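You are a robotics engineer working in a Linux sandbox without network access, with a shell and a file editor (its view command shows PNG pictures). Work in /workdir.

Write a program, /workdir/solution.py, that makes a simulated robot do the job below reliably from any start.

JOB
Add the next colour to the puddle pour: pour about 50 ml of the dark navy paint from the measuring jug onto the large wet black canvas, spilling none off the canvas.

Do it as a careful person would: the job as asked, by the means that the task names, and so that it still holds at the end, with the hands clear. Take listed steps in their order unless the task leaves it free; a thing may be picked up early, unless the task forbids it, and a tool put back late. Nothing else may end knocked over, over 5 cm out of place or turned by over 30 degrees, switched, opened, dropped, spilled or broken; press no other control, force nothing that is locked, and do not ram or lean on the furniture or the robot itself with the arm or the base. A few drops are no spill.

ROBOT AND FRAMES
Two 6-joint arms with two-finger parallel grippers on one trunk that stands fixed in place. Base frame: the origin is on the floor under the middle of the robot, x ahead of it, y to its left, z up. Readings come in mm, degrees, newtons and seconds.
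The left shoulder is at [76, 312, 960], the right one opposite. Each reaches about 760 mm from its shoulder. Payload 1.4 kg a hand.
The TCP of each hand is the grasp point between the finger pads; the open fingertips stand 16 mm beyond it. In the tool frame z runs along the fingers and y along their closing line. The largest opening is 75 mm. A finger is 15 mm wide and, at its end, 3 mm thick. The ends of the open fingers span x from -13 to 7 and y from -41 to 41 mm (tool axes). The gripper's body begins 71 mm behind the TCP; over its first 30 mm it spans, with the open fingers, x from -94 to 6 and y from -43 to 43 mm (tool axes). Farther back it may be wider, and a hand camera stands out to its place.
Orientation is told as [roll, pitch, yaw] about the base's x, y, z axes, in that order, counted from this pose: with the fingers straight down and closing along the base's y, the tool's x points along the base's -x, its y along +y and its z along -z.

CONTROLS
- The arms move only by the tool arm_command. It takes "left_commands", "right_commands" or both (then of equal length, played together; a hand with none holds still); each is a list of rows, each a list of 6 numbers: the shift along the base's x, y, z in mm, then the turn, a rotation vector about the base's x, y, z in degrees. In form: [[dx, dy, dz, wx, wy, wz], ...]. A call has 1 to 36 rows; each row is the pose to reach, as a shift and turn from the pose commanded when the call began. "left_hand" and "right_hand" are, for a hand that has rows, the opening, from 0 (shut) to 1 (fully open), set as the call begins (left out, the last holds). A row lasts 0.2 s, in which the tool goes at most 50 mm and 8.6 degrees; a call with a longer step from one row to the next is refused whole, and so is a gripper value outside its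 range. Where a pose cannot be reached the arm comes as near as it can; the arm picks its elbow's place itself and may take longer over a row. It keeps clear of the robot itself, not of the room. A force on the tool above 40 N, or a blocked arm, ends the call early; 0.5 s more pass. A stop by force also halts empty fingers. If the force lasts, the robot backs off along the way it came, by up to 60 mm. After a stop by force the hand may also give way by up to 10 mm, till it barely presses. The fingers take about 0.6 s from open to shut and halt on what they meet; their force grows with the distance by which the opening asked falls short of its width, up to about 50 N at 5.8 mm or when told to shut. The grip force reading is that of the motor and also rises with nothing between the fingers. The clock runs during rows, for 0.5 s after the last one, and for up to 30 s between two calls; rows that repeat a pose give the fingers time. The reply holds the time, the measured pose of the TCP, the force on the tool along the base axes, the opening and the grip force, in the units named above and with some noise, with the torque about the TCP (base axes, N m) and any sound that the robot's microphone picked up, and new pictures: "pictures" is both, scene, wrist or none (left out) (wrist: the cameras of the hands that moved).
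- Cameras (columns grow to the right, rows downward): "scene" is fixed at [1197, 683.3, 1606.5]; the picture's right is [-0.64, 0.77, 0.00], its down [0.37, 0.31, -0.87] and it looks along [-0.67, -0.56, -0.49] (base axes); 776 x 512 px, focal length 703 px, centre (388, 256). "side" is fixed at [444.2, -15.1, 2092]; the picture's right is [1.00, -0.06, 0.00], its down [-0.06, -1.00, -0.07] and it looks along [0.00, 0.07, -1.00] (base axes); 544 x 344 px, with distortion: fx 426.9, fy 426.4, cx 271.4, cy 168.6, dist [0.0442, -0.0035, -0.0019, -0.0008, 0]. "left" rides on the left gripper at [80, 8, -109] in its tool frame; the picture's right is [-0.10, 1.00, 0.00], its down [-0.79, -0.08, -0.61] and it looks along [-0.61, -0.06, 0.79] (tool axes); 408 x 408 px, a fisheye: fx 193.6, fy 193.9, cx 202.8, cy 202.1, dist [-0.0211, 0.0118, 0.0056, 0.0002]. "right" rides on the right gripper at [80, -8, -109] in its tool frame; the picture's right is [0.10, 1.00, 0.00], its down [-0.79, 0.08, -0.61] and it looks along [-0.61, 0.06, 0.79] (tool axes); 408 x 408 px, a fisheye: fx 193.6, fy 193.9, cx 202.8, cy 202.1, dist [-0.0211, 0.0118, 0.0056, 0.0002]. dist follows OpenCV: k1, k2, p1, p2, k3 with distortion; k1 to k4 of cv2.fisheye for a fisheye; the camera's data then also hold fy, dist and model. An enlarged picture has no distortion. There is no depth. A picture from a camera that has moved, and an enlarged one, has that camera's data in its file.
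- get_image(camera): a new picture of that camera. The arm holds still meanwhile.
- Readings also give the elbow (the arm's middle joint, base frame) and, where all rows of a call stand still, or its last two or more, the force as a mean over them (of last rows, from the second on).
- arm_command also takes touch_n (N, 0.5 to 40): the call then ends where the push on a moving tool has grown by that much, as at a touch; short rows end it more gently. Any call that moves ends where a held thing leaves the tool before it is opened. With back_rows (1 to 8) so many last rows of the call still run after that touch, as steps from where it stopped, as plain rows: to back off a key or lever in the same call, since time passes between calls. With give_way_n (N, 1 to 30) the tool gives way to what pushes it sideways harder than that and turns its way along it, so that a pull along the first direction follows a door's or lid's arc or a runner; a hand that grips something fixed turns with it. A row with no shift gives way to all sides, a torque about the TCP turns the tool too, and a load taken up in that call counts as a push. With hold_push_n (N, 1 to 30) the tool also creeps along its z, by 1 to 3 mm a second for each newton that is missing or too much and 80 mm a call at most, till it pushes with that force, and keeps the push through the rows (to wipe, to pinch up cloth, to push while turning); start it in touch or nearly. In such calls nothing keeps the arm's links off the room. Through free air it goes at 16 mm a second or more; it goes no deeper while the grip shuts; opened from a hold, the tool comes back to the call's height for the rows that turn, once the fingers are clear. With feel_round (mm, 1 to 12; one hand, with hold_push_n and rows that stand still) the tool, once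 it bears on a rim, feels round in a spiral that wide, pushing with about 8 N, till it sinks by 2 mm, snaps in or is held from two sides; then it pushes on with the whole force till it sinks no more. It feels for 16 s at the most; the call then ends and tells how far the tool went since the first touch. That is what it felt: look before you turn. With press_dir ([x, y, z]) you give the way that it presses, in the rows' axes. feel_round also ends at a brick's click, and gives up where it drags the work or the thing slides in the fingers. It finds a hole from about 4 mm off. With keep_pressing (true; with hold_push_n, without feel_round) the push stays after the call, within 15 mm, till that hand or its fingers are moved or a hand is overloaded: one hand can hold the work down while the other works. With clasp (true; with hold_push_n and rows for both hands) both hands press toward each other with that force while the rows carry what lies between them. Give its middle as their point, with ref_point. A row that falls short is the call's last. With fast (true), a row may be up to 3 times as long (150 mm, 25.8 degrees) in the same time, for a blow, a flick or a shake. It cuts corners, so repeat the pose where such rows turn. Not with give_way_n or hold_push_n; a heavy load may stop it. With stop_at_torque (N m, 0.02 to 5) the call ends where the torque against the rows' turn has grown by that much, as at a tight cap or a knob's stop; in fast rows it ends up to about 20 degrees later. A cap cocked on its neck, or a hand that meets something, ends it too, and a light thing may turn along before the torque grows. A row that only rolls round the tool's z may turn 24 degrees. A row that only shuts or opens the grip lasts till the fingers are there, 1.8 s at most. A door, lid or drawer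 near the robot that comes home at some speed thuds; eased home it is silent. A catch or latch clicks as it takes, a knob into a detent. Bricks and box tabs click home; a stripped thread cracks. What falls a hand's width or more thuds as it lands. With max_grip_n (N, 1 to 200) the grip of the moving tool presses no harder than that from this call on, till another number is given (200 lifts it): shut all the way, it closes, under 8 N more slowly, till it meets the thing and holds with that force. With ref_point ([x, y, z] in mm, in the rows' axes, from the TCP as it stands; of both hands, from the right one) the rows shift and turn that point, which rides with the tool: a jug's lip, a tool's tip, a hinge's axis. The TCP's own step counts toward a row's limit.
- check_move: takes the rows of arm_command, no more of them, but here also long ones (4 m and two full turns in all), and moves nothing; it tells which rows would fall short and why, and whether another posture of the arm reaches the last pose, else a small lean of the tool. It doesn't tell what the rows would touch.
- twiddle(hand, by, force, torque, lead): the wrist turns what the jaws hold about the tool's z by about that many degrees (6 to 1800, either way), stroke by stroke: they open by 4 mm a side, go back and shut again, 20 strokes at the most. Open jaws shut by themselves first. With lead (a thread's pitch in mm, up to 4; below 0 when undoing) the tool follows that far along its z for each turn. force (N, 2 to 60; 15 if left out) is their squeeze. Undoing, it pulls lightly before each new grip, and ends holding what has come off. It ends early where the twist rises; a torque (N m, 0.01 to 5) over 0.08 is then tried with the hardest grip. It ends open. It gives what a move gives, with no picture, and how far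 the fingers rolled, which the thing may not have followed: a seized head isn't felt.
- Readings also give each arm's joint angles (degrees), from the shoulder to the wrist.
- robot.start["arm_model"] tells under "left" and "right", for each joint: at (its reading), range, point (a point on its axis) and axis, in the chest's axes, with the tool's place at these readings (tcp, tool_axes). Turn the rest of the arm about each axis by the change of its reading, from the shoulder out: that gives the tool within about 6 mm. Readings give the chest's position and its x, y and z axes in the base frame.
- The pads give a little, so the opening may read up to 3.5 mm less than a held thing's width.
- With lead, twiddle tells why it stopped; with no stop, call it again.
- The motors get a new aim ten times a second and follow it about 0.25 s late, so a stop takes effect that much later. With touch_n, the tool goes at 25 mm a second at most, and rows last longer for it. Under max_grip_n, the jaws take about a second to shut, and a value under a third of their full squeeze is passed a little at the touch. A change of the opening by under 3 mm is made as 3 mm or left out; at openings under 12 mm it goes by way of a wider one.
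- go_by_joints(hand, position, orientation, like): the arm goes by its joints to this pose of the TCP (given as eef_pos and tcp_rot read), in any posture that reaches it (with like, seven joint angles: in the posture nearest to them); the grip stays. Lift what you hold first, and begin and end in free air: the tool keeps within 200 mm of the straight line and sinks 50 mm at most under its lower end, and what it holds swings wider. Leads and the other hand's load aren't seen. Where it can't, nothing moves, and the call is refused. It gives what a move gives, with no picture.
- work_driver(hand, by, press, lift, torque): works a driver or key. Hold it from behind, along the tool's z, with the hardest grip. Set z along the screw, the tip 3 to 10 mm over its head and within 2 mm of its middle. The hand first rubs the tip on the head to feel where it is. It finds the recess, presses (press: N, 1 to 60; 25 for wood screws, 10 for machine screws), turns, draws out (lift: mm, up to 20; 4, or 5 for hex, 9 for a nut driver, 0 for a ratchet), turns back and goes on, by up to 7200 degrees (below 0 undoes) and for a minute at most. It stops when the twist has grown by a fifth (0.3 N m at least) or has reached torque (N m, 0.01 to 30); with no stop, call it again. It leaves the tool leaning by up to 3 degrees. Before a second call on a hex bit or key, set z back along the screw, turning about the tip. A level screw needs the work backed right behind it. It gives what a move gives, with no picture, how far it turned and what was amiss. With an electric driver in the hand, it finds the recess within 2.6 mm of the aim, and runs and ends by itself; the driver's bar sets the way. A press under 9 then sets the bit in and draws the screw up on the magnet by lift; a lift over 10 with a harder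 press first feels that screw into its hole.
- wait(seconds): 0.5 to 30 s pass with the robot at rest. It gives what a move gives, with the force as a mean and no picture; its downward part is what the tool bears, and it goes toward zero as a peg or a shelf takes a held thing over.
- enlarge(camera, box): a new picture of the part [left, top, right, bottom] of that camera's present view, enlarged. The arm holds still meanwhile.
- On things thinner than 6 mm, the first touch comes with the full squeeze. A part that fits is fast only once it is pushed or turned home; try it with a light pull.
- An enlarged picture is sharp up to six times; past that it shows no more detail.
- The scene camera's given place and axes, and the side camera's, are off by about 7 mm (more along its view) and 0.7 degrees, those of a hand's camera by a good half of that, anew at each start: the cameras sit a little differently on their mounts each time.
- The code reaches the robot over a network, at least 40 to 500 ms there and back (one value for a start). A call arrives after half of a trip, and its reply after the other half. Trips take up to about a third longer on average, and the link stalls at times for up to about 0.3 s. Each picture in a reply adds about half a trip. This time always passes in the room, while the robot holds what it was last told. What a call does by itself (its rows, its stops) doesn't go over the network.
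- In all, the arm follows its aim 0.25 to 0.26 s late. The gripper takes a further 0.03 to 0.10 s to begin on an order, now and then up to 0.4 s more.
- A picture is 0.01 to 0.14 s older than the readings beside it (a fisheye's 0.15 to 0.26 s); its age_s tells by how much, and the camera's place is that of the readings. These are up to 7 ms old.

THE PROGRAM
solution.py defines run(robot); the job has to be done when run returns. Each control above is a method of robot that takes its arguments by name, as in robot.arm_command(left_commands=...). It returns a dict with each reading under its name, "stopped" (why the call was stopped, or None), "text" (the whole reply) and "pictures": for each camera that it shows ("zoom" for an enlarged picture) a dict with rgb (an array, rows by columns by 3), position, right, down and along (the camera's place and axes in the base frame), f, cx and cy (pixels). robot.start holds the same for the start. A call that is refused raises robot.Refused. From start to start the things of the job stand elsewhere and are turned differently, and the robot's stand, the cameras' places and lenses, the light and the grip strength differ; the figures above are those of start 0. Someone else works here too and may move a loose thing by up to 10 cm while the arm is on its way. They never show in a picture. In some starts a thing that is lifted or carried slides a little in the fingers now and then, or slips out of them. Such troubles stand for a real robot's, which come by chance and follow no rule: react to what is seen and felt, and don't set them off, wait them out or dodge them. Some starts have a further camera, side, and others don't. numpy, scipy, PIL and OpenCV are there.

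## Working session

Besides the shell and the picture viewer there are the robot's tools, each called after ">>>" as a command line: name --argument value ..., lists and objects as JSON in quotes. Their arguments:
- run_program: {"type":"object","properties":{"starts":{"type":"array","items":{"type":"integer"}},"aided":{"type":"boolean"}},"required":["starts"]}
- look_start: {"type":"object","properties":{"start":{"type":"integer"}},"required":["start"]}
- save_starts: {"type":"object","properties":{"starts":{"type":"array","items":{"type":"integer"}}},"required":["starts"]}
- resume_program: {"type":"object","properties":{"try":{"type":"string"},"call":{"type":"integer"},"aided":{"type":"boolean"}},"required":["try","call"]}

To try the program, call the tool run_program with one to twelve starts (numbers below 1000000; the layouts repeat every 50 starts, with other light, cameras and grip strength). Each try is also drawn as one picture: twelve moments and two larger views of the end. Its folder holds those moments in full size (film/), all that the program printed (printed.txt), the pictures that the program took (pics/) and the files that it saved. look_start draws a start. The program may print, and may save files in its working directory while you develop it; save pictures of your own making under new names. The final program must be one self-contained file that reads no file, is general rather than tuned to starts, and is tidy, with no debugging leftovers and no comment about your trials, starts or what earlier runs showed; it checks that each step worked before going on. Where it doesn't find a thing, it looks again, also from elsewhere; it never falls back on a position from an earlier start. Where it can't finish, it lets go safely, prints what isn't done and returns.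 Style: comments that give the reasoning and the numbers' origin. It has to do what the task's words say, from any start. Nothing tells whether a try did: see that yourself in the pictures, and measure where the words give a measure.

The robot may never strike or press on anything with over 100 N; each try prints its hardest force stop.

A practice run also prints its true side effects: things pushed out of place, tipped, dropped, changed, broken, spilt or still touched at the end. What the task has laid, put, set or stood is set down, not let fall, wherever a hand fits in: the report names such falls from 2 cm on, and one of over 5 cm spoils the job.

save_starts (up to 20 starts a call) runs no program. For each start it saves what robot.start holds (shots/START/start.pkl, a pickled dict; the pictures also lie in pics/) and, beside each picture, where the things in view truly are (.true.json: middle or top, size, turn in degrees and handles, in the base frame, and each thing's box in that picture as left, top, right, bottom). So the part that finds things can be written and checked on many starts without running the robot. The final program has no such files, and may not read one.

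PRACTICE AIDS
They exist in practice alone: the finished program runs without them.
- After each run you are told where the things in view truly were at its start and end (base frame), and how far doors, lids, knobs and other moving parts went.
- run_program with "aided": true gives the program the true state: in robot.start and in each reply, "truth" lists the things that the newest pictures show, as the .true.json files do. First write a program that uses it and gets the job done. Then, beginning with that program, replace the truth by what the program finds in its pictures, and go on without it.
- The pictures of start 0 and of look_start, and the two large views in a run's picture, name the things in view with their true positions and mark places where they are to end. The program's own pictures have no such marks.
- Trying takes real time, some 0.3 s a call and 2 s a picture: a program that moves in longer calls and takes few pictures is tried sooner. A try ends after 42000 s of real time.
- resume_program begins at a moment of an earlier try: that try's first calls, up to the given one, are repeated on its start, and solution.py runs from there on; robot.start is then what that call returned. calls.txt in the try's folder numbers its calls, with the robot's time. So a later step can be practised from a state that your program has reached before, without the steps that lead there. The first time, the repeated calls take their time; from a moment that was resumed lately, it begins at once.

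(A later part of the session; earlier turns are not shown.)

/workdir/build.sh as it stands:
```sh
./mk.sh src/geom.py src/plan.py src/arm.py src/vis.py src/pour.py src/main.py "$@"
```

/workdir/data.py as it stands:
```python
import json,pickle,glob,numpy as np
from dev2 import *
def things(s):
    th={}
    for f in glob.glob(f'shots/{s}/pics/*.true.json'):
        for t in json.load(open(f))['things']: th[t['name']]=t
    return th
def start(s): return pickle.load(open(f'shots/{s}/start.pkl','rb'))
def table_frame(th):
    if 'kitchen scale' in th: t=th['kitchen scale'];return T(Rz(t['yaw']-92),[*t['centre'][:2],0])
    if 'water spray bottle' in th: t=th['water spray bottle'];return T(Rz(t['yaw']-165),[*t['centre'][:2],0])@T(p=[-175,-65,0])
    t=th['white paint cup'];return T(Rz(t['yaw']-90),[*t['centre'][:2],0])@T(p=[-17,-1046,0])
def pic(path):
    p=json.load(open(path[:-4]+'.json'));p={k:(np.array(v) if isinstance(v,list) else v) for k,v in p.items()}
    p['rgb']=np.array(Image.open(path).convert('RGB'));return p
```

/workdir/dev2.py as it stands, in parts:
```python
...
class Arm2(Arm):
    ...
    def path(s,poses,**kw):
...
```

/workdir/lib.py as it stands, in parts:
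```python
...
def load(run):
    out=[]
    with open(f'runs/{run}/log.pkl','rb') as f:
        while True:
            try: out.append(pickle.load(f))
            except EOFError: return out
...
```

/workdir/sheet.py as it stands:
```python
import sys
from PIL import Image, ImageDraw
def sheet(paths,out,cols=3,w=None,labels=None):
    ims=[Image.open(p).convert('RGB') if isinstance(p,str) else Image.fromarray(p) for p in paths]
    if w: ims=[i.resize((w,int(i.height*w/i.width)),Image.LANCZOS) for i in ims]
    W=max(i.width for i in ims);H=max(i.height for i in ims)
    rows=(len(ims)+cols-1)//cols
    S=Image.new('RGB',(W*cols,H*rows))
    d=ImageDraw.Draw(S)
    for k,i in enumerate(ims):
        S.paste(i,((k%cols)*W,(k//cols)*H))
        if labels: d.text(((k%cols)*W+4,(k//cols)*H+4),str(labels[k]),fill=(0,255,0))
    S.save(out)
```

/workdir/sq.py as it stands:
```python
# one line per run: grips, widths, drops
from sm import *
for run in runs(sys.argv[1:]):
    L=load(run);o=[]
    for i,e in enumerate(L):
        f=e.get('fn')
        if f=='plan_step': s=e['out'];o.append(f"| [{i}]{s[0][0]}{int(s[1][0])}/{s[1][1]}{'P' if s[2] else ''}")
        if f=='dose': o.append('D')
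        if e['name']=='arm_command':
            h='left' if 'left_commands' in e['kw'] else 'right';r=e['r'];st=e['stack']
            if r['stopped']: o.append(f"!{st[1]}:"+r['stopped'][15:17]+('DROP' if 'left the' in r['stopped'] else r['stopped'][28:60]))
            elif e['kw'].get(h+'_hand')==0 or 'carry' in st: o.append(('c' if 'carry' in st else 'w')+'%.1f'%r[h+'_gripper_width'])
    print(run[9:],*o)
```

>>> run_program --starts '[150,153,157,161,164,168,172,176,183,187,191,198]'

```text
start 150: the program ran to its end; ended at 244 s after 154 calls; force stops 0; side effects: none; picture: runs/032_start150/film.png
truly, at the start (base frame, mm): measuring jug middle [507.0, -144.0, 962.0], turned 2.0 degrees; large wet canvas middle [599.0, 198.0, 909.0], turned -3.0 degrees; kitchen scale middle [475.0, -450.0, 909.0], turned 92.0 degrees; kitchen scale tare button middle [559.0, -392.0, 919.0], slid to -0.0 (shut 0.0, open 2.0); white paint cup middle [492.0, 596.0, 948.0], turned 90.0 degrees; water spray bottle middle [650.0, -385.0, 1012.0], turned 165.0 degrees; magenta paint cup middle [609.0, 616.0, 947.0], turned 90.0 degrees; magenta-dipped stirring stick middle [614.0, 633.0, 971.0], turned 75.0 degrees
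truly, at the end (base frame, mm): measuring jug middle [467.0, -174.0, 962.0], turned 170.0 degrees; large wet canvas middle [599.0, 198.0, 909.0], turned -3.0 degrees; kitchen scale middle [475.0, -450.0, 909.0], turned 92.0 degrees; kitchen scale tare button middle [559.0, -392.0, 919.0], slid to -0.0 (shut 0.0, open 2.0); pouring medium pump middle [458.0, -675.0, 1145.0], slid to -0.0 (shut 0.0, open 22.0); pouring medium jug middle [435.0, -675.0, 1007.0], turned 90.0 degrees; white paint cup middle [492.0, 596.0, 948.0], turned 90.0 degrees
truly, parts that move: kitchen scale tare button slides from 0 (shut) to 2 (open) mm: -0 at the start, -0 to -0 on the way, -0 at the end; water spray bottle trigger turns from 0 (shut) to 20 (open) degrees: -0 at the start, -0 to -0 on the way, -0 at the end; pouring medium pump slides from 0 (shut) to 22 (open) mm: -0 at the start, -0 to -0 on the way, -0 at the end; torch gas knob turns from 0 (shut) to 90 (open) degrees: 0 at the start, 0 to 0 on the way, 0 at the end; rag box flap turns from 0 (shut) to 88 (open) degrees: 0 at the start, 0 to 0 on the way, 0 at the end
Poured about 49 ml; the jug stands on the table.

start 153: the program ran to its end; ended at 219 s after 145 calls; force stops 0; side effects: none; picture: runs/032_start153/film.png
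truly, at the start (base frame, mm): measuring jug middle [590.0, -112.0, 962.0], turned -39.0 degrees; large wet canvas middle [773.0, 253.0, 925.0], turned 1.0 degrees; kitchen scale middle [525.0, -450.0, 909.0], turned 92.0 degrees; kitchen scale tare button middle [609.0, -392.0, 919.0], slid to -0.0 (shut 0.0, open 2.0); white paint cup middle [542.0, 596.0, 948.0], turned 90.0 degrees; water spray bottle middle [700.0, -385.0, 1012.0], turned 165.0 degrees; pouring medium jug middle [485.0, -675.0, 1007.0], turned 90.0 degrees
truly, at the end (base frame, mm): measuring jug middle [534.0, -119.0, 962.0], turned -136.0 degrees; large wet canvas middle [773.0, 253.0, 925.0], turned 1.0 degrees; kitchen scale middle [525.0, -450.0, 909.0], turned 92.0 degrees; kitchen scale tare button middle [609.0, -392.0, 919.0], slid to -0.0 (shut 0.0, open 2.0); pouring medium jug middle [485.0, -675.0, 1007.0], turned 90.0 degrees
truly, parts that move: kitchen scale tare button slides from 0 (shut) to 2 (open) mm: -0 at the start, -0 to -0 on the way, -0 at the end; water spray bottle trigger turns from 0 (shut) to 20 (open) degrees: -0 at the start, -0 to -0 on the way, -0 at the end; torch gas knob turns from 0 (shut) to 90 (open) degrees: 0 at the start, 0 to 0 on the way, 0 at the end
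Poured about 47 ml; the jug stands on the table.

start 157: the program ran to its end; ended at 220 s after 196 calls; force stops 0; side effects: none; picture: runs/032_start157/film.png
truly, at the start (base frame, mm): measuring jug middle [618.0, 327.0, 962.0], turned 52.0 degrees; large wet canvas middle [410.0, 725.0, 925.0], turned 37.0 degrees
truly, at the end (base frame, mm): measuring jug middle [688.0, 409.0, 962.0], turned -66.0 degrees; large wet canvas middle [410.0, 725.0, 925.0], turned 37.0 degrees
truly, parts that move: water spray bottle trigger turns from 0 (shut) to 20 (open) degrees: -0 at the start, -0 to -0 on the way, -0 at the end; kitchen scale tare button slides from 0 (shut) to 2 (open) mm: -0 at the start, -0 to -0 on the way, -0 at the end; spinner plate turns from 0 (shut) to 360 (open) degrees: -0 at the start, -0 to -0 on the way, -0 at the end; pouring medium pump slides from 0 (shut) to 22 (open) mm: -0 at the start, -0 to -0 on the way, -0 at the end; rag box flap turns from 0 (shut) to 88 (open) degrees: 0 at the start, 0 to 0 on the way, 0 at the end
Poured about 51 ml; the jug stands on the table.

start 161: the program ran to its end; ended at 198 s after 165 calls; force stops 0; side effects: none; picture: runs/032_start161/film.png
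truly, at the start (base frame, mm): measuring jug middle [552.0, -246.0, 962.0], turned -108.0 degrees; large wet canvas middle [734.0, 198.0, 925.0], turned 166.0 degrees; kitchen scale middle [525.0, -500.0, 909.0], turned 92.0 degrees; kitchen scale tare button middle [609.0, -442.0, 919.0], slid to -0.0 (shut 0.0, open 2.0); white paint cup middle [542.0, 546.0, 948.0], turned 90.0 degrees; water spray bottle middle [700.0, -435.0, 1012.0], turned 165.0 degrees; magenta paint cup middle [659.0, 566.0, 947.0], turned 90.0 degrees
truly, at the end (base frame, mm): measuring jug middle [503.0, -130.0, 962.0], turned -152.0 degrees; large wet canvas middle [734.0, 198.0, 925.0], turned 166.0 degrees; kitchen scale middle [525.0, -500.0, 909.0], turned 92.0 degrees; white paint cup middle [542.0, 546.0, 948.0], turned 90.0 degrees
truly, parts that move: kitchen scale tare button slides from 0 (shut) to 2 (open) mm: -0 at the start, -0 to -0 on the way, -0 at the end; water spray bottle trigger turns from 0 (shut) to 20 (open) degrees: -0 at the start, -0 to -0 on the way, -0 at the end; torch gas knob turns from 0 (shut) to 90 (open) degrees: 0 at the start, 0 to 0 on the way, 0 at the end
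Poured about 50 ml; the jug stands on the table.

start 164: the program ran to its end; ended at 234 s after 168 calls; force stops 0; side effects: none; picture: runs/032_start164/film.png
truly, at the start (base frame, mm): measuring jug middle [513.0, -168.0, 962.0], turned -5.0 degrees; large wet canvas middle [691.0, 292.0, 925.0], turned 164.0 degrees; kitchen scale middle [575.0, -400.0, 909.0], turned 92.0 degrees; kitchen scale tare button middle [659.0, -342.0, 919.0], slid to -0.0 (shut 0.0, open 2.0); water spray bottle middle [750.0, -335.0, 1012.0], turned 165.0 degrees; pouring medium jug middle [535.0, -625.0, 1007.0], turned 90.0 degrees; white paint cup middle [592.0, 646.0, 948.0], turned 90.0 degrees; water spray bottle trigger middle [780.0, -343.0, 1080.0], turned to -0.0 degrees (shut 0.0, open 20.0); pouring medium pump middle [558.0, -625.0, 1145.0], slid to -0.0 (shut 0.0, open 22.0)
truly, at the end (base frame, mm): measuring jug middle [568.0, -33.0, 962.0], turned -179.0 degrees; large wet canvas middle [691.0, 292.0, 925.0], turned 164.0 degrees; kitchen scale middle [575.0, -400.0, 909.0], turned 92.0 degrees; pouring medium pump middle [558.0, -625.0, 1145.0], slid to -0.0 (shut 0.0, open 22.0); pouring medium jug middle [535.0, -625.0, 1007.0], turned 90.0 degrees
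truly, parts that move: kitchen scale tare button slides from 0 (shut) to 2 (open) mm: -0 at the start, -0 to -0 on the way, -0 at the end; water spray bottle trigger turns from 0 (shut) to 20 (open) degrees: -0 at the start, -0 to -0 on the way, -0 at the end; pouring medium pump slides from 0 (shut) to 22 (open) mm: -0 at the start, -0 to -0 on the way, -0 at the end; torch gas knob turns from 0 (shut) to 90 (open) degrees: 0 at the start, 0 to 0 on the way, 0 at the end
Poured about 47 ml; the jug stands on the table.

start 168: the program ran to its end; ended at 168 s after 194 calls; force stops 0; side effects: none; picture: runs/032_start168/film.png
truly, at the start (base frame, mm): measuring jug middle [440.0, -505.0, 962.0], turned -173.0 degrees; large wet canvas middle [670.0, -107.0, 925.0], turned -9.0 degrees; white paint cup middle [442.0, 246.0, 948.0], turned 90.0 degrees; magenta-dipped stirring stick middle [564.0, 283.0, 971.0], turned 75.0 degrees; magenta paint cup middle [559.0, 266.0, 947.0], turned 90.0 degrees; copper-dipped stirring stick middle [625.0, 233.0, 901.0], turned -174.0 degrees; kitchen scale middle [425.0, -800.0, 909.0], turned 92.0 degrees; kitchen scale tare button middle [509.0, -742.0, 919.0], slid to -0.0 (shut 0.0, open 2.0); gold paint cup middle [731.0, 266.0, 948.0], turned 90.0 degrees; gold-dipped stirring stick middle [743.0, 253.0, 971.0], turned -48.0 degrees; water spray bottle middle [600.0, -735.0, 1012.0], turned 165.0 degrees
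truly, at the end (base frame, mm): measuring jug middle [462.0, -541.0, 962.0], turned 103.0 degrees; large wet canvas middle [670.0, -107.0, 925.0], turned -9.0 degrees; white paint cup middle [442.0, 246.0, 948.0], turned 90.0 degrees; magenta-dipped stirring stick middle [564.0, 283.0, 971.0], turned 75.0 degrees; magenta paint cup middle [559.0, 266.0, 947.0], turned 90.0 degrees
truly, parts that move: kitchen scale tare button slides from 0 (shut) to 2 (open) mm: -0 at the start, -0 to -0 on the way, -0 at the end; water spray bottle trigger turns from 0 (shut) to 20 (open) degrees: -0 at the start, -0 to -0 on the way, -0 at the end; spinner plate turns from 0 (shut) to 360 (open) degrees: -0 at the start, -0 to -0 on the way, -0 at the end; rag box flap turns from 0 (shut) to 88 (open) degrees: 0 at the start, 0 to 0 on the way, 0 at the end; pouring medium pump slides from 0 (shut) to 22 (open) mm: -0 at the start, -0 to -0 on the way, -0 at the end
Poured about 51 ml; the jug stands on the table.

start 172: the program ran to its end; ended at 467 s after 236 calls; force stops 0; side effects: none; picture: runs/032_start172/film.png
truly, at the start (base frame, mm): measuring jug middle [501.0, -220.0, 962.0], turned -115.0 degrees; large wet canvas middle [711.0, 190.0, 925.0], turned 12.0 degrees; kitchen scale middle [525.0, -450.0, 909.0], turned 92.0 degrees; kitchen scale tare button middle [609.0, -392.0, 919.0], slid to -0.0 (shut 0.0, open 2.0); white paint cup middle [542.0, 596.0, 948.0], turned 90.0 degrees; pouring medium jug middle [485.0, -675.0, 1007.0], turned 90.0 degrees; water spray bottle middle [700.0, -385.0, 1012.0], turned 165.0 degrees
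truly, at the end (base frame, mm): measuring jug middle [516.0, -138.0, 962.0], turned -141.0 degrees; large wet canvas middle [711.0, 194.0, 925.0], turned 11.0 degrees; kitchen scale middle [525.0, -450.0, 909.0], turned 92.0 degrees; pouring medium pump middle [508.0, -675.0, 1145.0], slid to -0.0 (shut 0.0, open 22.0); pouring medium jug middle [485.0, -675.0, 1007.0], turned 90.0 degrees; white paint cup middle [542.0, 596.0, 948.0], turned 90.0 degrees; kitchen scale tare button middle [609.0, -392.0, 919.0], slid to -0.0 (shut 0.0, open 2.0)
truly, parts that move: kitchen scale tare button slides from 0 (shut) to 2 (open) mm: -0 at the start, -0 to -0 on the way, -0 at the end; pouring medium pump slides from 0 (shut) to 22 (open) mm: -0 at the start, -0 to -0 on the way, -0 at the end; water spray bottle trigger turns from 0 (shut) to 20 (open) degrees: -0 at the start, -0 to -0 on the way, -0 at the end; spinner plate turns from 0 (shut) to 360 (open) degrees: -0 at the start, -0 to -0 on the way, -0 at the end; rag box flap turns from 0 (shut) to 88 (open) degrees: 0 at the start, 0 to 0 on the way, 0 at the end
Poured about 49 ml; the jug stands on the table.

start 176: the program ran to its end; ended at 303 s after 162 calls; force stops 0; side effects: none; picture: runs/032_start176/film.png
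truly, at the start (base frame, mm): measuring jug middle [574.0, -263.0, 962.0], turned 0.0 degrees; large wet canvas middle [733.0, 212.0, 925.0], turned 3.0 degrees; kitchen scale middle [525.0, -500.0, 909.0], turned 92.0 degrees; kitchen scale tare button middle [609.0, -442.0, 919.0], slid to -0.0 (shut 0.0, open 2.0); white paint cup middle [542.0, 546.0, 948.0], turned 90.0 degrees; water spray bottle middle [700.0, -435.0, 1012.0], turned 165.0 degrees; magenta paint cup middle [659.0, 566.0, 947.0], turned 90.0 degrees
truly, at the end (base frame, mm): measuring jug middle [540.0, -182.0, 962.0], turned -168.0 degrees; large wet canvas middle [733.0, 212.0, 925.0], turned 3.0 degrees; kitchen scale middle [525.0, -500.0, 909.0], turned 92.0 degrees; white paint cup middle [542.0, 546.0, 948.0], turned 90.0 degrees
truly, parts that move: kitchen scale tare button slides from 0 (shut) to 2 (open) mm: -0 at the start, -0 to -0 on the way, -0 at the end; water spray bottle trigger turns from 0 (shut) to 20 (open) degrees: -0 at the start, -0 to -0 on the way, -0 at the end; pouring medium pump slides from 0 (shut) to 22 (open) mm: -0 at the start, -0 to -0 on the way, -0 at the end; spinner plate turns from 0 (shut) to 360 (open) degrees: -0 at the start, -0 to -0 on the way, -0 at the end; rag box flap turns from 0 (shut) to 88 (open) degrees: 0 at the start, 0 to 0 on the way, 0 at the end
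Poured about 58 ml; the jug stands on the table.

start 183: the program ran to its end; ended at 251 s after 190 calls; force stops 0; side effects: none; picture: runs/032_start183/film.png
truly, at the start (base frame, mm): measuring jug middle [612.0, -215.0, 962.0], turned -27.0 degrees; large wet canvas middle [690.0, 303.0, 908.0], turned -180.0 degrees; kitchen scale middle [575.0, -450.0, 909.0], turned 92.0 degrees; kitchen scale tare button middle [659.0, -392.0, 919.0], slid to -0.0 (shut 0.0, open 2.0); water spray bottle middle [750.0, -385.0, 1012.0], turned 165.0 degrees; pouring medium jug middle [535.0, -675.0, 1007.0], turned 90.0 degrees; white paint cup middle [592.0, 596.0, 948.0], turned 90.0 degrees; water spray bottle trigger middle [780.0, -393.0, 1080.0], turned to -0.0 degrees (shut 0.0, open 20.0)
truly, at the end (base frame, mm): measuring jug middle [591.0, -98.0, 962.0], turned -142.0 degrees; large wet canvas middle [690.0, 303.0, 908.0], turned -180.0 degrees; kitchen scale middle [575.0, -450.0, 909.0], turned 92.0 degrees
truly, parts that move: kitchen scale tare button slides from 0 (shut) to 2 (open) mm: -0 at the start, -0 to -0 on the way, -0 at the end; water spray bottle trigger turns from 0 (shut) to 20 (open) degrees: -0 at the start, -0 to -0 on the way, -0 at the end; spinner plate turns from 0 (shut) to 360 (open) degrees: -0 at the start, -0 to -0 on the way, -0 at the end; pouring medium pump slides from 0 (shut) to 22 (open) mm: -0 at the start, -0 to -0 on the way, -0 at the end; torch gas knob turns from 0 (shut) to 90 (open) degrees: 0 at the start, 0 to 0 on the way, 0 at the end
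Poured about 51 ml; the jug stands on the table.

start 187: the program ran to its end; ended at 245 s after 178 calls; force stops 0; side effects: none; picture: runs/032_start187/film.png
truly, at the start (base frame, mm): measuring jug middle [465.0, -246.0, 962.0], turned -112.0 degrees; large wet canvas middle [751.0, 303.0, 925.0], turned 0.0 degrees; kitchen scale middle [475.0, -450.0, 909.0], turned 92.0 degrees; kitchen scale tare button middle [559.0, -392.0, 919.0], slid to -0.0 (shut 0.0, open 2.0); pouring medium jug middle [435.0, -675.0, 1007.0], turned 90.0 degrees; water spray bottle middle [650.0, -385.0, 1012.0], turned 165.0 degrees; white paint cup middle [492.0, 596.0, 948.0], turned 90.0 degrees; water spray bottle trigger middle [680.0, -393.0, 1080.0], turned to -0.0 degrees (shut 0.0, open 20.0)
truly, at the end (base frame, mm): measuring jug middle [495.0, -275.0, 962.0], turned -168.0 degrees; large wet canvas middle [751.0, 303.0, 925.0], turned 0.0 degrees; kitchen scale middle [475.0, -450.0, 909.0], turned 92.0 degrees; pouring medium pump middle [458.0, -675.0, 1145.0], slid to -0.0 (shut 0.0, open 22.0); white paint cup middle [492.0, 596.0, 948.0], turned 90.0 degrees; pouring medium jug middle [435.0, -675.0, 1007.0], turned 90.0 degrees; kitchen scale tare button middle [559.0, -392.0, 919.0], slid to -0.0 (shut 0.0, open 2.0)
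truly, parts that move: kitchen scale tare button slides from 0 (shut) to 2 (open) mm: -0 at the start, -0 to -0 on the way, -0 at the end; water spray bottle trigger turns from 0 (shut) to 20 (open) degrees: -0 at the start, -0 to -0 on the way, -0 at the end; pouring medium pump slides from 0 (shut) to 22 (open) mm: -0 at the start, -0 to -0 on the way, -0 at the end; torch gas knob turns from 0 (shut) to 90 (open) degrees: 0 at the start, 0 to 0 on the way, 0 at the end; spinner plate turns from 0 (shut) to 360 (open) degrees: -0 at the start, -0 to -0 on the way, -0 at the end; rag box flap turns from 0 (shut) to 88 (open) degrees: 0 at the start, 0 to 0 on the way, 0 at the end
Not done: the left arm was stopped on its way. About 45 of 50 ml are poured.

start 191: the program ran to its end; ended at 195 s after 159 calls; force stops 0; side effects: none; picture: runs/032_start191/film.png
truly, at the start (base frame, mm): measuring jug middle [645.0, -145.0, 962.0], turned 143.0 degrees; large wet canvas middle [682.0, 213.0, 908.0], turned -180.0 degrees; kitchen scale middle [575.0, -400.0, 909.0], turned 92.0 degrees; kitchen scale tare button middle [659.0, -342.0, 919.0], slid to -0.0 (shut 0.0, open 2.0); water spray bottle middle [750.0, -335.0, 1012.0], turned 165.0 degrees; pouring medium jug middle [535.0, -625.0, 1007.0], turned 90.0 degrees; water spray bottle trigger middle [780.0, -343.0, 1080.0], turned to -0.0 degrees (shut 0.0, open 20.0); pouring medium pump middle [558.0, -625.0, 1145.0], slid to -0.0 (shut 0.0, open 22.0)
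truly, at the end (base frame, mm): measuring jug middle [662.0, -158.0, 962.0], turned 128.0 degrees; large wet canvas middle [682.0, 213.0, 908.0], turned -180.0 degrees; kitchen scale middle [575.0, -400.0, 909.0], turned 92.0 degrees; pouring medium pump middle [558.0, -625.0, 1145.0], slid to -0.0 (shut 0.0, open 22.0); pouring medium jug middle [535.0, -625.0, 1007.0], turned 90.0 degrees
truly, parts that move: kitchen scale tare button slides from 0 (shut) to 2 (open) mm: -0 at the start, -0 to -0 on the way, -0 at the end; water spray bottle trigger turns from 0 (shut) to 20 (open) degrees: -0 at the start, -0 to -0 on the way, -0 at the end; pouring medium pump slides from 0 (shut) to 22 (open) mm: -0 at the start, -0 to -0 on the way, -0 at the end; spinner plate turns from 0 (shut) to 360 (open) degrees: -0 at the start, -0 to -0 on the way, -0 at the end
Poured about 60 ml; the jug stands on the table.

start 198: the program ran to its end; ended at 228 s after 189 calls; force stops 0; side effects: none; picture: runs/032_start198/film.png
truly, at the start (base frame, mm): measuring jug middle [628.0, -242.0, 962.0], turned -36.0 degrees; large wet canvas middle [702.0, 169.0, 925.0], turned 5.0 degrees; kitchen scale middle [575.0, -500.0, 909.0], turned 92.0 degrees; kitchen scale tare button middle [659.0, -442.0, 919.0], slid to -0.0 (shut 0.0, open 2.0); white paint cup middle [592.0, 546.0, 948.0], turned 90.0 degrees; water spray bottle middle [750.0, -435.0, 1012.0], turned 165.0 degrees
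truly, at the end (base frame, mm): measuring jug middle [579.0, -177.0, 962.0], turned -139.0 degrees; large wet canvas middle [702.0, 169.0, 925.0], turned 5.0 degrees; kitchen scale middle [575.0, -500.0, 909.0], turned 92.0 degrees
truly, parts that move: kitchen scale tare button slides from 0 (shut) to 2 (open) mm: -0 at the start, -0 to -0 on the way, -0 at the end; water spray bottle trigger turns from 0 (shut) to 20 (open) degrees: -0 at the start, -0 to -0 on the way, -0 at the end; pouring medium pump slides from 0 (shut) to 22 (open) mm: -0 at the start, -0 to -0 on the way, -0 at the end; spinner plate turns from 0 (shut) to 360 (open) degrees: -0 at the start, -0 to -0 on the way, -0 at the end; torch gas knob turns from 0 (shut) to 90 (open) degrees: 0 at the start, 0 to 0 on the way, 0 at the end; rag box flap turns from 0 (shut) to 88 (open) degrees: 0 at the start, 0 to 0 on the way, 0 at the end
Poured about 48 ml; the jug stands on the table.
```

```bash
cd /workdir && ls runs/032_start187 runs/032_start187/film; grep -n -i -E "stop|left the" runs/032_start*/calls.txt | cut -c1-330 | head -40; tail -22 runs/032_start187/calls.txt | cut -c1-260
```

```text
runs/032_start187:
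calls.txt
film
film.png
pics
printed.txt
solution.py

runs/032_start187/film:
00_0s.png
01_21s.png
02_38s.png
03_52s.png
04_67s.png
05_93s.png
06_112s.png
07_134s.png
08_159s.png
09_177s.png
10_212s.png
11_245s.png
157 197.8 s enlarge
158 198.1 s enlarge
159 198.3 s enlarge
160 198.5 s enlarge
161 198.8 s enlarge
162 199.0 s enlarge
163 199.2 s enlarge
164 199.5 s enlarge
165 199.7 s enlarge
166 201.6 s arm_command
167 204.1 s arm_command
168 212.2 s arm_command
169 213.2 s arm_command
170 219.3 s arm_command
171 227.0 s arm_command
172 229.8 s arm_command
173 231.6 s arm_command
174 232.7 s arm_command
175 233.9 s arm_command
176 235.9 s arm_command
177 243.8 s arm_command
178 244.8 s arm_command
```

View /workdir/runs/032_start187/film.png

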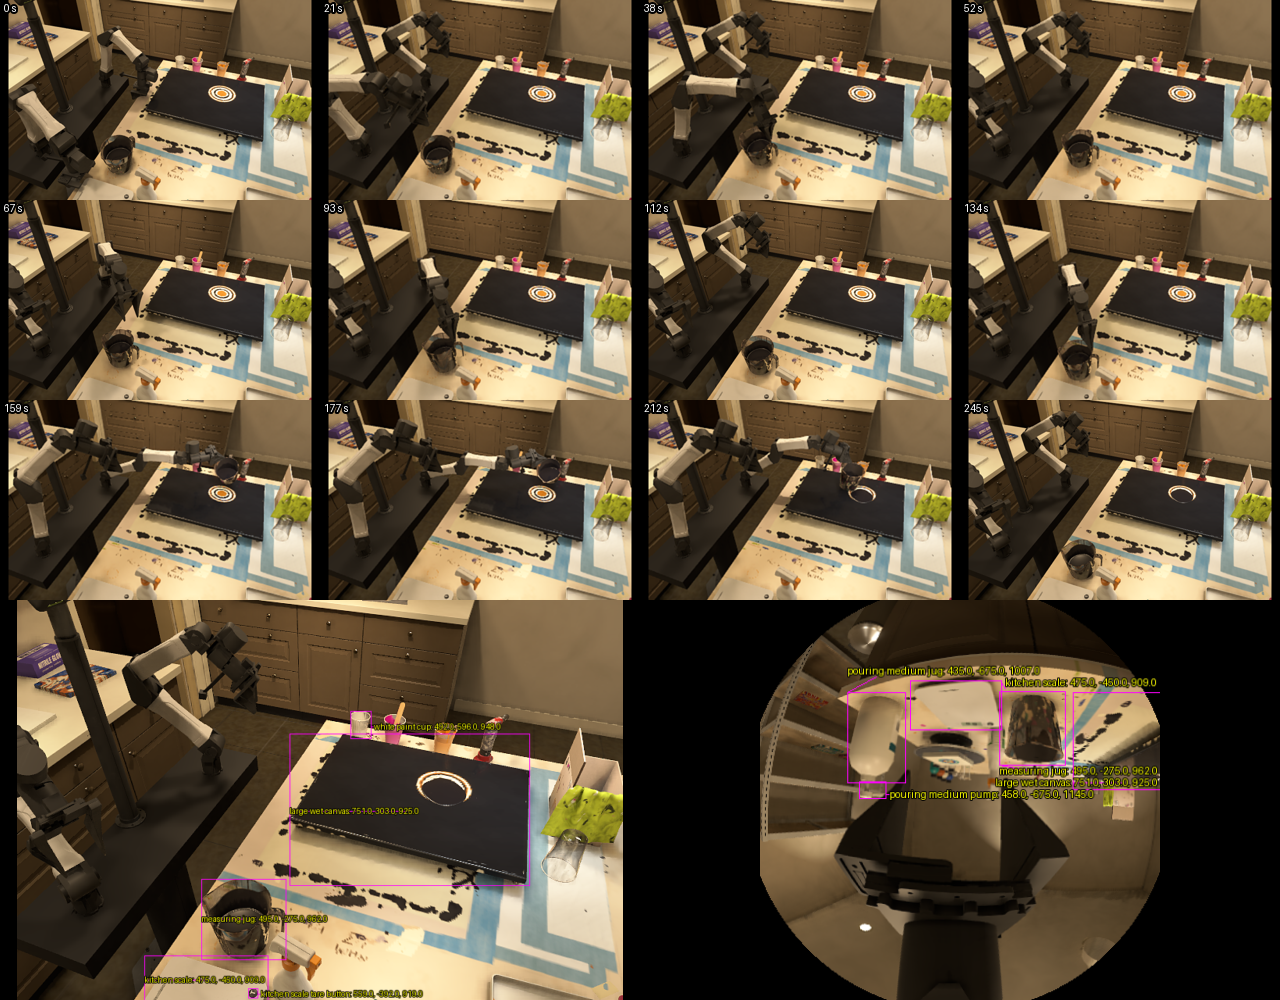

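```bash
cd /workdir && cp solution.py final_032.py && ./build.sh src/devlog.py
```

```text
(no output)
```

>>> run_program --starts '[187]'

```text
start 187: the program ran to its end; ended at 242 s after 173 calls; force stops 0; side effects: none; picture: runs/033_start187/film.png
truly, at the start (base frame, mm): measuring jug middle [465.0, -246.0, 962.0], turned -112.0 degrees; large wet canvas middle [751.0, 303.0, 925.0], turned 0.0 degrees; kitchen scale middle [475.0, -450.0, 909.0], turned 92.0 degrees; kitchen scale tare button middle [559.0, -392.0, 919.0], slid to -0.0 (shut 0.0, open 2.0); pouring medium jug middle [435.0, -675.0, 1007.0], turned 90.0 degrees; water spray bottle middle [650.0, -385.0, 1012.0], turned 165.0 degrees; white paint cup middle [492.0, 596.0, 948.0], turned 90.0 degrees; water spray bottle trigger middle [680.0, -393.0, 1080.0], turned to -0.0 degrees (shut 0.0, open 20.0)
truly, at the end (base frame, mm): measuring jug middle [598.0, 22.0, 965.0], turned -120.0 degrees; large wet canvas middle [751.0, 304.0, 925.0], turned -1.0 degrees; kitchen scale middle [475.0, -450.0, 909.0], turned 92.0 degrees; pouring medium pump middle [458.0, -675.0, 1145.0], slid to -0.0 (shut 0.0, open 22.0); white paint cup middle [492.0, 596.0, 948.0], turned 90.0 degrees; pouring medium jug middle [435.0, -675.0, 1007.0], turned 90.0 degrees; kitchen scale tare button middle [559.0, -392.0, 919.0], slid to -0.0 (shut 0.0, open 2.0)
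truly, parts that move: kitchen scale tare button slides from 0 (shut) to 2 (open) mm: -0 at the start, -0 to -0 on the way, -0 at the end; water spray bottle trigger turns from 0 (shut) to 20 (open) degrees: -0 at the start, -0 to -0 on the way, -0 at the end; pouring medium pump slides from 0 (shut) to 22 (open) mm: -0 at the start, -0 to -0 on the way, -0 at the end; torch gas knob turns from 0 (shut) to 90 (open) degrees: 0 at the start, 0 to 0 on the way, 0 at the end; rag box flap turns from 0 (shut) to 88 (open) degrees: 0 at the start, 0 to 0 on the way, 0 at the end
Poured about 47 ml; the jug stands on the table.
```

```bash
cd /workdir && python sq.py 033; python sm.py 033 | cut -c1-500; cat src/devlog.py | head -100; cat show.py
```

```text
187 | [20]r123/45 w7.0 c7.0 | [47]l128/63P w9.6 !carry:20DROP | [72]l128/63P w11.1 c9.6 D c9.6
033_start187 
  [20] r (123, 45, -1) relay rf0.67 w7.0 c7.0 
  [47] l (128, 63, -1) POUR rf0.64 w9.6 c0.0 !![61] carry stopped in row 20 (left hand): the held thing left the tool; the comma 
  [72] l (128, 63, -1) POUR rf0.61 w11.1 c9.6 
    dose T=0.00: STOP ^15:3 4 5 6 7 8 9 10 11 12 13 14 15 16 17 18 19 20 21 ^23 ^25 26 27 28 29 30 31 32 33 34 35 36 37 38 39 40 41 42 43 STOP 47 c9.6
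# ---- development only
import pickle as _pk, time as _tm, sys as _sys
np.set_printoptions(precision=1, suppress=True, linewidth=200)
class Spy:
    def __init__(s, robot):
        s._r = robot; s.start = robot.start; s.Refused = robot.Refused; s.log = []; s.tag = ''; s.truth = {}
        s._f = open('log.pkl', 'wb'); s._note('start', {}, robot.start, 0)
    def _note(s, name, kw, r, dt):
        r = dict(r); r.pop('arm_model', None)
        for t in r.get('truth', []): s.truth[t['name']] = t
        r['pictures'] = {k: dict(p, rgb=cv2.imencode('.png', p['rgb'], [cv2.IMWRITE_PNG_COMPRESSION, 1])[1].tobytes()) for k, p in r.get('pictures', {}).items()}
        st = []; f = _sys._getframe(2)
        while f and f.f_code.co_name != 'run': st.append(f.f_code.co_name); f = f.f_back
        arms = {h: dict(aim=a.aim, load=a.load, grip=a.grip, pose=a.pose) for h, a in getattr(s, 'arms', {}).items()}
        _pk.dump(dict(name=name, kw=kw, r=r, dt=dt, tag=s.tag, stack=st, arms=arms), s._f); s._f.flush()
    def note(s, **kw):
        _pk.dump(dict(name='note', **kw), s._f); s._f.flush()
    def __getattr__(s, name):
        if name == 'arms': raise AttributeError
        def call(**kw):
            t = _tm.time(); r = getattr(s._r, name)(**kw); s._note(name, kw, r, _tm.time() - t); return r
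        return call
_Arm_init = Arm.__init__
def _init(self, robot, hand):
    _Arm_init(self, robot, hand)
    if not hasattr(robot, 'arms'): robot.arms = {}
    robot.arms[hand] = self
Arm.__init__ = _init
_spy = None
def _logged(name):
    f = globals()[name]
    def g(*a, **k):
        t = _tm.process_time(); r = f(*a, **k); _spy.note(fn=name, out=tuple(r), cpu=_tm.process_time() - t); return r
    globals()[name] = g
for _n in ('find_jug', 'refind_jug', 'find_rings', 'find_canvas', 'find_edge', 'plan_step'): _logged(_n)
_ml = Puddle.covered_area
def _ml2(self, p):
    t = _tm.process_time(); r = _ml(self, p); _spy.note(fn='ml', out=self.ml(r), cpu=_tm.process_time() - t); return r
Puddle.covered_area = _ml2
WEIGH = globals().get('WEIGH', '')
def _weigh(job):
    _spy.tag = 'x'; job.picture('scene'); S, t = _spy.truth.get('kitchen scale'), _spy.truth['measuring jug']
    if S is None: return print('no scale')
    err = (job.jug[:3, 3] - t['centre'] - 14.5 * direction(t['yaw'])) * [1, 1, 0]
    at = np.r_[S['centre'][:2], 918.0]; place = at - 15 * job.edge[1] + 30 * np.cross(UP, job.edge[1]) + err
    yaws = np.arange(-180., 180, 10); stands = standing(place, yaws); room = Room(job.jug[:3, 3], job.canvas, job.edge); opts = []
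    for hand, side, slant, pl in itertools.product(HANDS, (1, -1), (45, 52, 58, 63), PINCH_PLACES):
        g = pinch(pl, slant, side); c = room.effort(hand, job.jug @ g, least=8) + SLANT_COST[slant]
        if np.isfinite(c):
            c = c + shortage(lift_slack(hand, stands @ g, 60), 6, 20) + 0.2 * np.abs(inverse(hand, stands @ g)[0][..., 4]) + 0.1 * np.abs(wrap(yaws - bearing(job.jug[:3, 0])))
            opts.append((c.min(), hand, (pl, slant, side), stands[c.argmin()]))
    c, hand, how, stand = min(opts, key=lambda o: o[0])
    if not np.isfinite(c): return print('scale out of reach')
    a = job.arms[hand]
    try:
        off = job.take(a, *how); job.stand = off @ job.jug; job.lift(a); job.stand = off @ stand
        job.carry(a, shift(z=50) @ job.stand)
    except TryAgain:
        job.park(); _survey(job); _spy.n = _spy.__dict__.get('n', 0) + 1
        return _weigh(job) if _spy.n < 3 else None
    job.park(); d = at - BASE[hand]
    a.reach_out(viewpoint(hand, bearing(d) - 25, 300, 1200, 45)); _spy.tag = 'weigh'
    p = job.picture(hand); disp = at + 75 * job.edge[1]
    job.zoom(hand, p, circle(disp, 110))
    for c in ('scene', 'side'):
        if c in _spy.start['pictures']: job.zoom(c, _spy.start['pictures'][c], circle(disp, 70))
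    _spy.tag = 'x'; a.park()
def _level(job, tag):
    J = job.jug[:3, 3]; a = min(job.arms.values(), key=lambda a: np.linalg.norm(J - BASE[a.hand])); d = J - BASE[a.hand]
    _spy.tag = 'x'; a.reach_out(viewpoint(a.hand, bearing(d), max(60, np.hypot(*d[:2]) - 135), J[2] + 255, 60)); a.hold(4)
    _spy.tag = tag; p = job.picture(a.hand); F = refind_jug(p, job.jug)[1]
    for m in (0, 5): job.zoom(a.hand, p, apply(F, circle(JUG_H * UP, 66 + m)))
    _spy.tag = 'x'; a.park(); _spy.tag = ''
_survey = Job.survey
def _survey2(self):
    first = self.jug is None; _survey(self)
    if first:
        if WEIGH != 'after': _level(self, 'L0')
        if WEIGH == 'before': _weigh(self); raise GiveUp('weighed')
    elif self.poured and self.jug[2, 3] == TABLE_Z:
        _level(self, 'L1'); _spy.tag = 'end'
        for c in ('scene', 'side'):
            if c in _spy.start['pictures']: self.zoom(c, _spy.start['pictures'][c], circle(rings_of(self.canvas), 200))
        if WEIGH == 'after': _weigh(self)
        _spy.tag = ''
Job.survey = _survey2
_watch = Job.watch
def _watch2(self, w):
    arm = self.arms[other(w.hand)]; _spy.tag = 'held'
    J = (arm.pose @ np.linalg.inv(arm.grip))[:3, 3]; self.zoom('scene', _spy.start['pictures']['scene'], [circle(J, 100), circle(J + JUG_H * UP, 130)]); _spy.tag = ''
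    return _watch(self, w)
Job.watch = _watch2
_dose = Job.dose
def _dose2(self, arm, spot, gauge):
    _spy.note(fn='dose', spot=spot, period=0, canvas=self.canvas); return _dose(self, arm, spot, gauge)
Job.dose = _dose2
_run = run
def run(robot):
    global _spy
    _spy = Spy(robot); _run(_spy)
from lib import *
def sh(v):
    if isinstance(v,(tuple,list)): return '('+' '.join(sh(x) for x in v)+')'
    if isinstance(v,np.ndarray) and v.shape==(4,4): return '%s y%d l%.0f'%(v[:3,3].round().astype(int),bearing(v[:3,0]),lean(v))
    if isinstance(v,(float,np.floating)): return '%.2f'%v
    return str(v)
if __name__=='__main__':
  L=load(sys.argv[1]);a,b=(int(sys.argv[2]),int(sys.argv[3])) if len(sys.argv)>2 else (0,9999)
  for i,e in enumerate(L):
    if not a<=i<=b: continue
    if e['name']=='note': print(i,*[sh(v) for k,v in e.items() if k not in('name','cpu')]);continue
    t=tr(e);ts=t and 'J'+sh(true_jug(t))[:-3]+' t%d'%t['tilt'] or ''
    if e['name']!='arm_command': continue
    h='left' if 'left_commands' in e['kw'] else 'right';r=e['r'];P=rp(r,h);A=e['arms'][h]['aim']
    print(i,e['tag'] or '/'.join(e['stack'][1:3][::-1]),h[0],'t%.0f'%r['clock'],'dt%.0f'%e['dt'],P[:3,3].round().astype(int),'e',(P[:3,3]-A[:3,3]).round().astype(int),'st%d'%inverse(h,P)[1],'w',r[h+'_gripper_width'],ts,r['stopped'] or '',[k+str(r[k]) for k in r if 'sound' in k or 'heard' in k] or '')
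```

View /workdir/runs/033_start187/film.png

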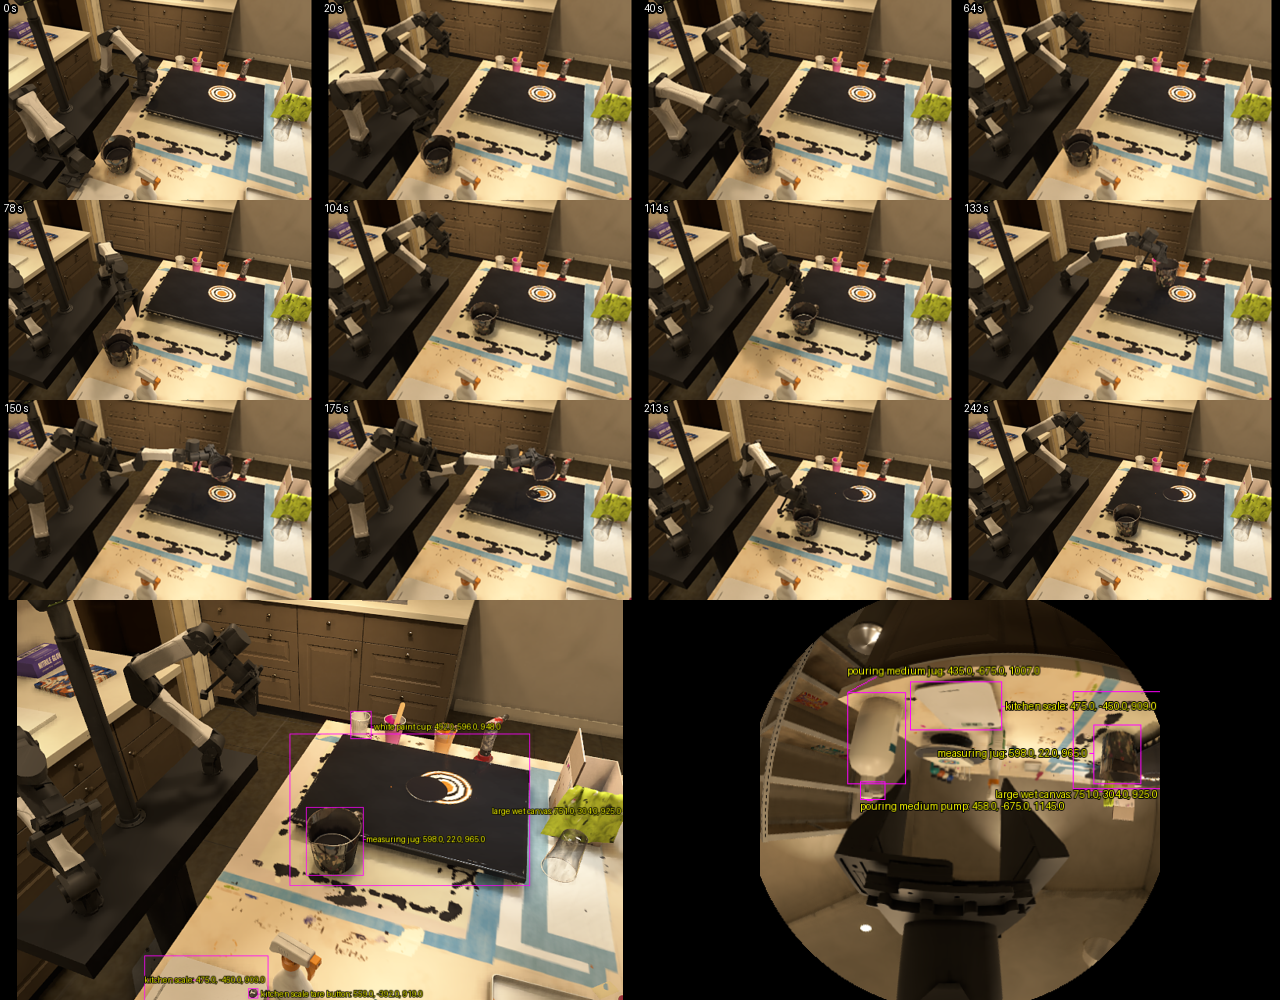

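```bash
cd /workdir && cat lib.py | head -40; python - <<'E'
from lib import *
import glob
for d in sorted(glob.glob('runs/02[4-9]_*')+glob.glob('runs/03*_*')):
    import os
    if not os.path.exists(d+'/log.pkl'): continue
    L=load(d.split('/')[1])
    for i,e in enumerate(L):
        if e['name']=='arm_command' and e['r']['stopped'] and 'left the tool' not in e['r']['stopped']:
            h='left' if 'left_commands' in e['kw'] else 'right'
            print(d,i,e['stack'][:3],e['r']['stopped'],'|',e['r']['text'][:300].replace('\n',' '))
E
```

```text
import sys
from data import things,start,table_frame,pic
from sheet import sheet
import os,glob,json,pickle,time
for _f in ('geom','plan','vis','pour'):
    if os.path.exists(f'src/{_f}.py'): exec(compile(open(f'src/{_f}.py').read(),f'src/{_f}.py','exec'))
np.set_printoptions(precision=1,suppress=True,linewidth=200)
def true_jug(t): return shift(*t['centre'][:2],t['foot_top_z'][0])@turn('z',t['yaw'])@shift(14.5)
def true_canvas(t): return shift(*t['centre'][:2],t['centre'][2]+25)@turn('z',t['yaw'])
ODD={7:(45,[0,0]),21:(45,[0,0])}
def true_edge(s):
    if s in(7,21):
        n=direction(45.);return n*500,n
    F=table_frame(things(s));return apply(F,np.array([-135,0,900.])),F[:3,0]
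def grip_par(g):
    side=1 if np.cross(g[:3,3],g[:3,2])[2]>0 else -1
    return int(round(bearing(g[:3,3])*side%360)),int(round(np.degrees(np.arccos(-g[2,2])))),side
def load(run):
    out=[]
    with open(f'runs/{run}/log.pkl','rb') as f:
        while True:
            try: out.append(pickle.load(f))
            except EOFError: return out
def dec(p): return dict(p,rgb=cv2.imdecode(np.frombuffer(p['rgb'],'u1'),1))
def tr(e,name='measuring jug'):
    for t in e['r'].get('truth',[]):
        if t['name']==name: return t
def rp(r,h):
    a=r[h+'_tcp_rot'];return shift(*r[h+'_eef_pos'])@turn('z',a[2])@turn('y',a[1])@turn('x',a[0])@DOWN
runs/024_start48 77 ['follow', 'lift', 'take'] stopped in row 8 (left hand): the force on the tool passed its limit at 40 N (the readings are from after the stop); the commanded pose is now the measured one | clock: 107.0 left_eef_pos: [573.9, -129.6, 1011.2] left_tcp_rot: [-11.4, -63.9, -11.4] left_contact_force: [-0.4, -0.2, 0.9] left_ft_torque: [0.02, -0.03, -0.01] left_gripper_width: 38.0 left_grip_force: 0.0 left_joint angles: [43.3, 51.8, 0.0, 44.5, 20.5, 107.3, 14.1] left_elbow: [225.8, 143.9, 112
runs/026_start87 197 ['follow', 'tip', 'dose'] stopped in row 3 (left hand): the arm was blocked; the commanded pose is now the measured one | clock: 169.6 left_eef_pos: [746.8, 460.6, 1118.0] left_tcp_rot: [106.2, -61.2, -63.5] left_contact_force: [2.3, -0.6, -1.3] left_ft_torque: [0.01, 0.03, -0.06] left_gripper_width: 10.9 left_grip_force: 55.4 left_joint angles: [-3.4, 60.4, 0.0, 36.3, -16.3, 127.1, -33.7] left_elbow: [309.1, 314.9, 10
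runs/026_start87 198 ['follow', 'tip', 'dose'] stopped in row 5 (left hand): the arm was blocked; the commanded pose is now the measured one | clock: 171.8 left_eef_pos: [741.6, 461.2, 1177.3] left_tcp_rot: [123.9, -63.7, -78.9] left_contact_force: [-10.9, -0.7, -4.4] left_ft_torque: [0.03, -0.01, -0.05] left_gripper_width: 10.9 left_grip_force: 54.7 left_joint angles: [-3.4, 62.7, 0.0, 24.5, -15.3, 127.2, -33.5] left_elbow: [314.0, 314.9,
runs/026_start87 199 ['follow', 'tip', 'pour'] stopped in row 1 (left hand): the force on the tool passed its limit at 40 N (the readings are from after the stop); the commanded pose is now the measured one | clock: 173.0 left_eef_pos: [753.7, 462.0, 1115.4] left_tcp_rot: [106.4, -61.4, -63.3] left_contact_force: [14.3, 0.2, 0.5] left_ft_torque: [0.0, 0.21, 0.02] left_gripper_width: 10.9 left_grip_force: 54.4 left_joint angles: [-3.4, 65.4, 0.0, 27.1, -12.3, 127.4, -33.6] left_elbow: [319.9, 315.0, 1070.
runs/027_start87 66 ['raw', 'prep', '_xdose'] stopped in row 6 (left hand): the arm was blocked; the commanded pose is now the measured one | clock: 109.1 left_eef_pos: [740.8, 468.8, 1127.3] left_tcp_rot: [103.6, -60.3, -64.5] left_contact_force: [1.5, -0.1, -2.7] left_ft_torque: [0.09, -0.01, -0.03] left_gripper_width: 11.0 left_grip_force: 54.5 left_joint angles: [-5.0, 55.2, 0.0, 42.8, -15.9, 122.2, -33.3] left_elbow: [295.9, 320.9, 1
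```

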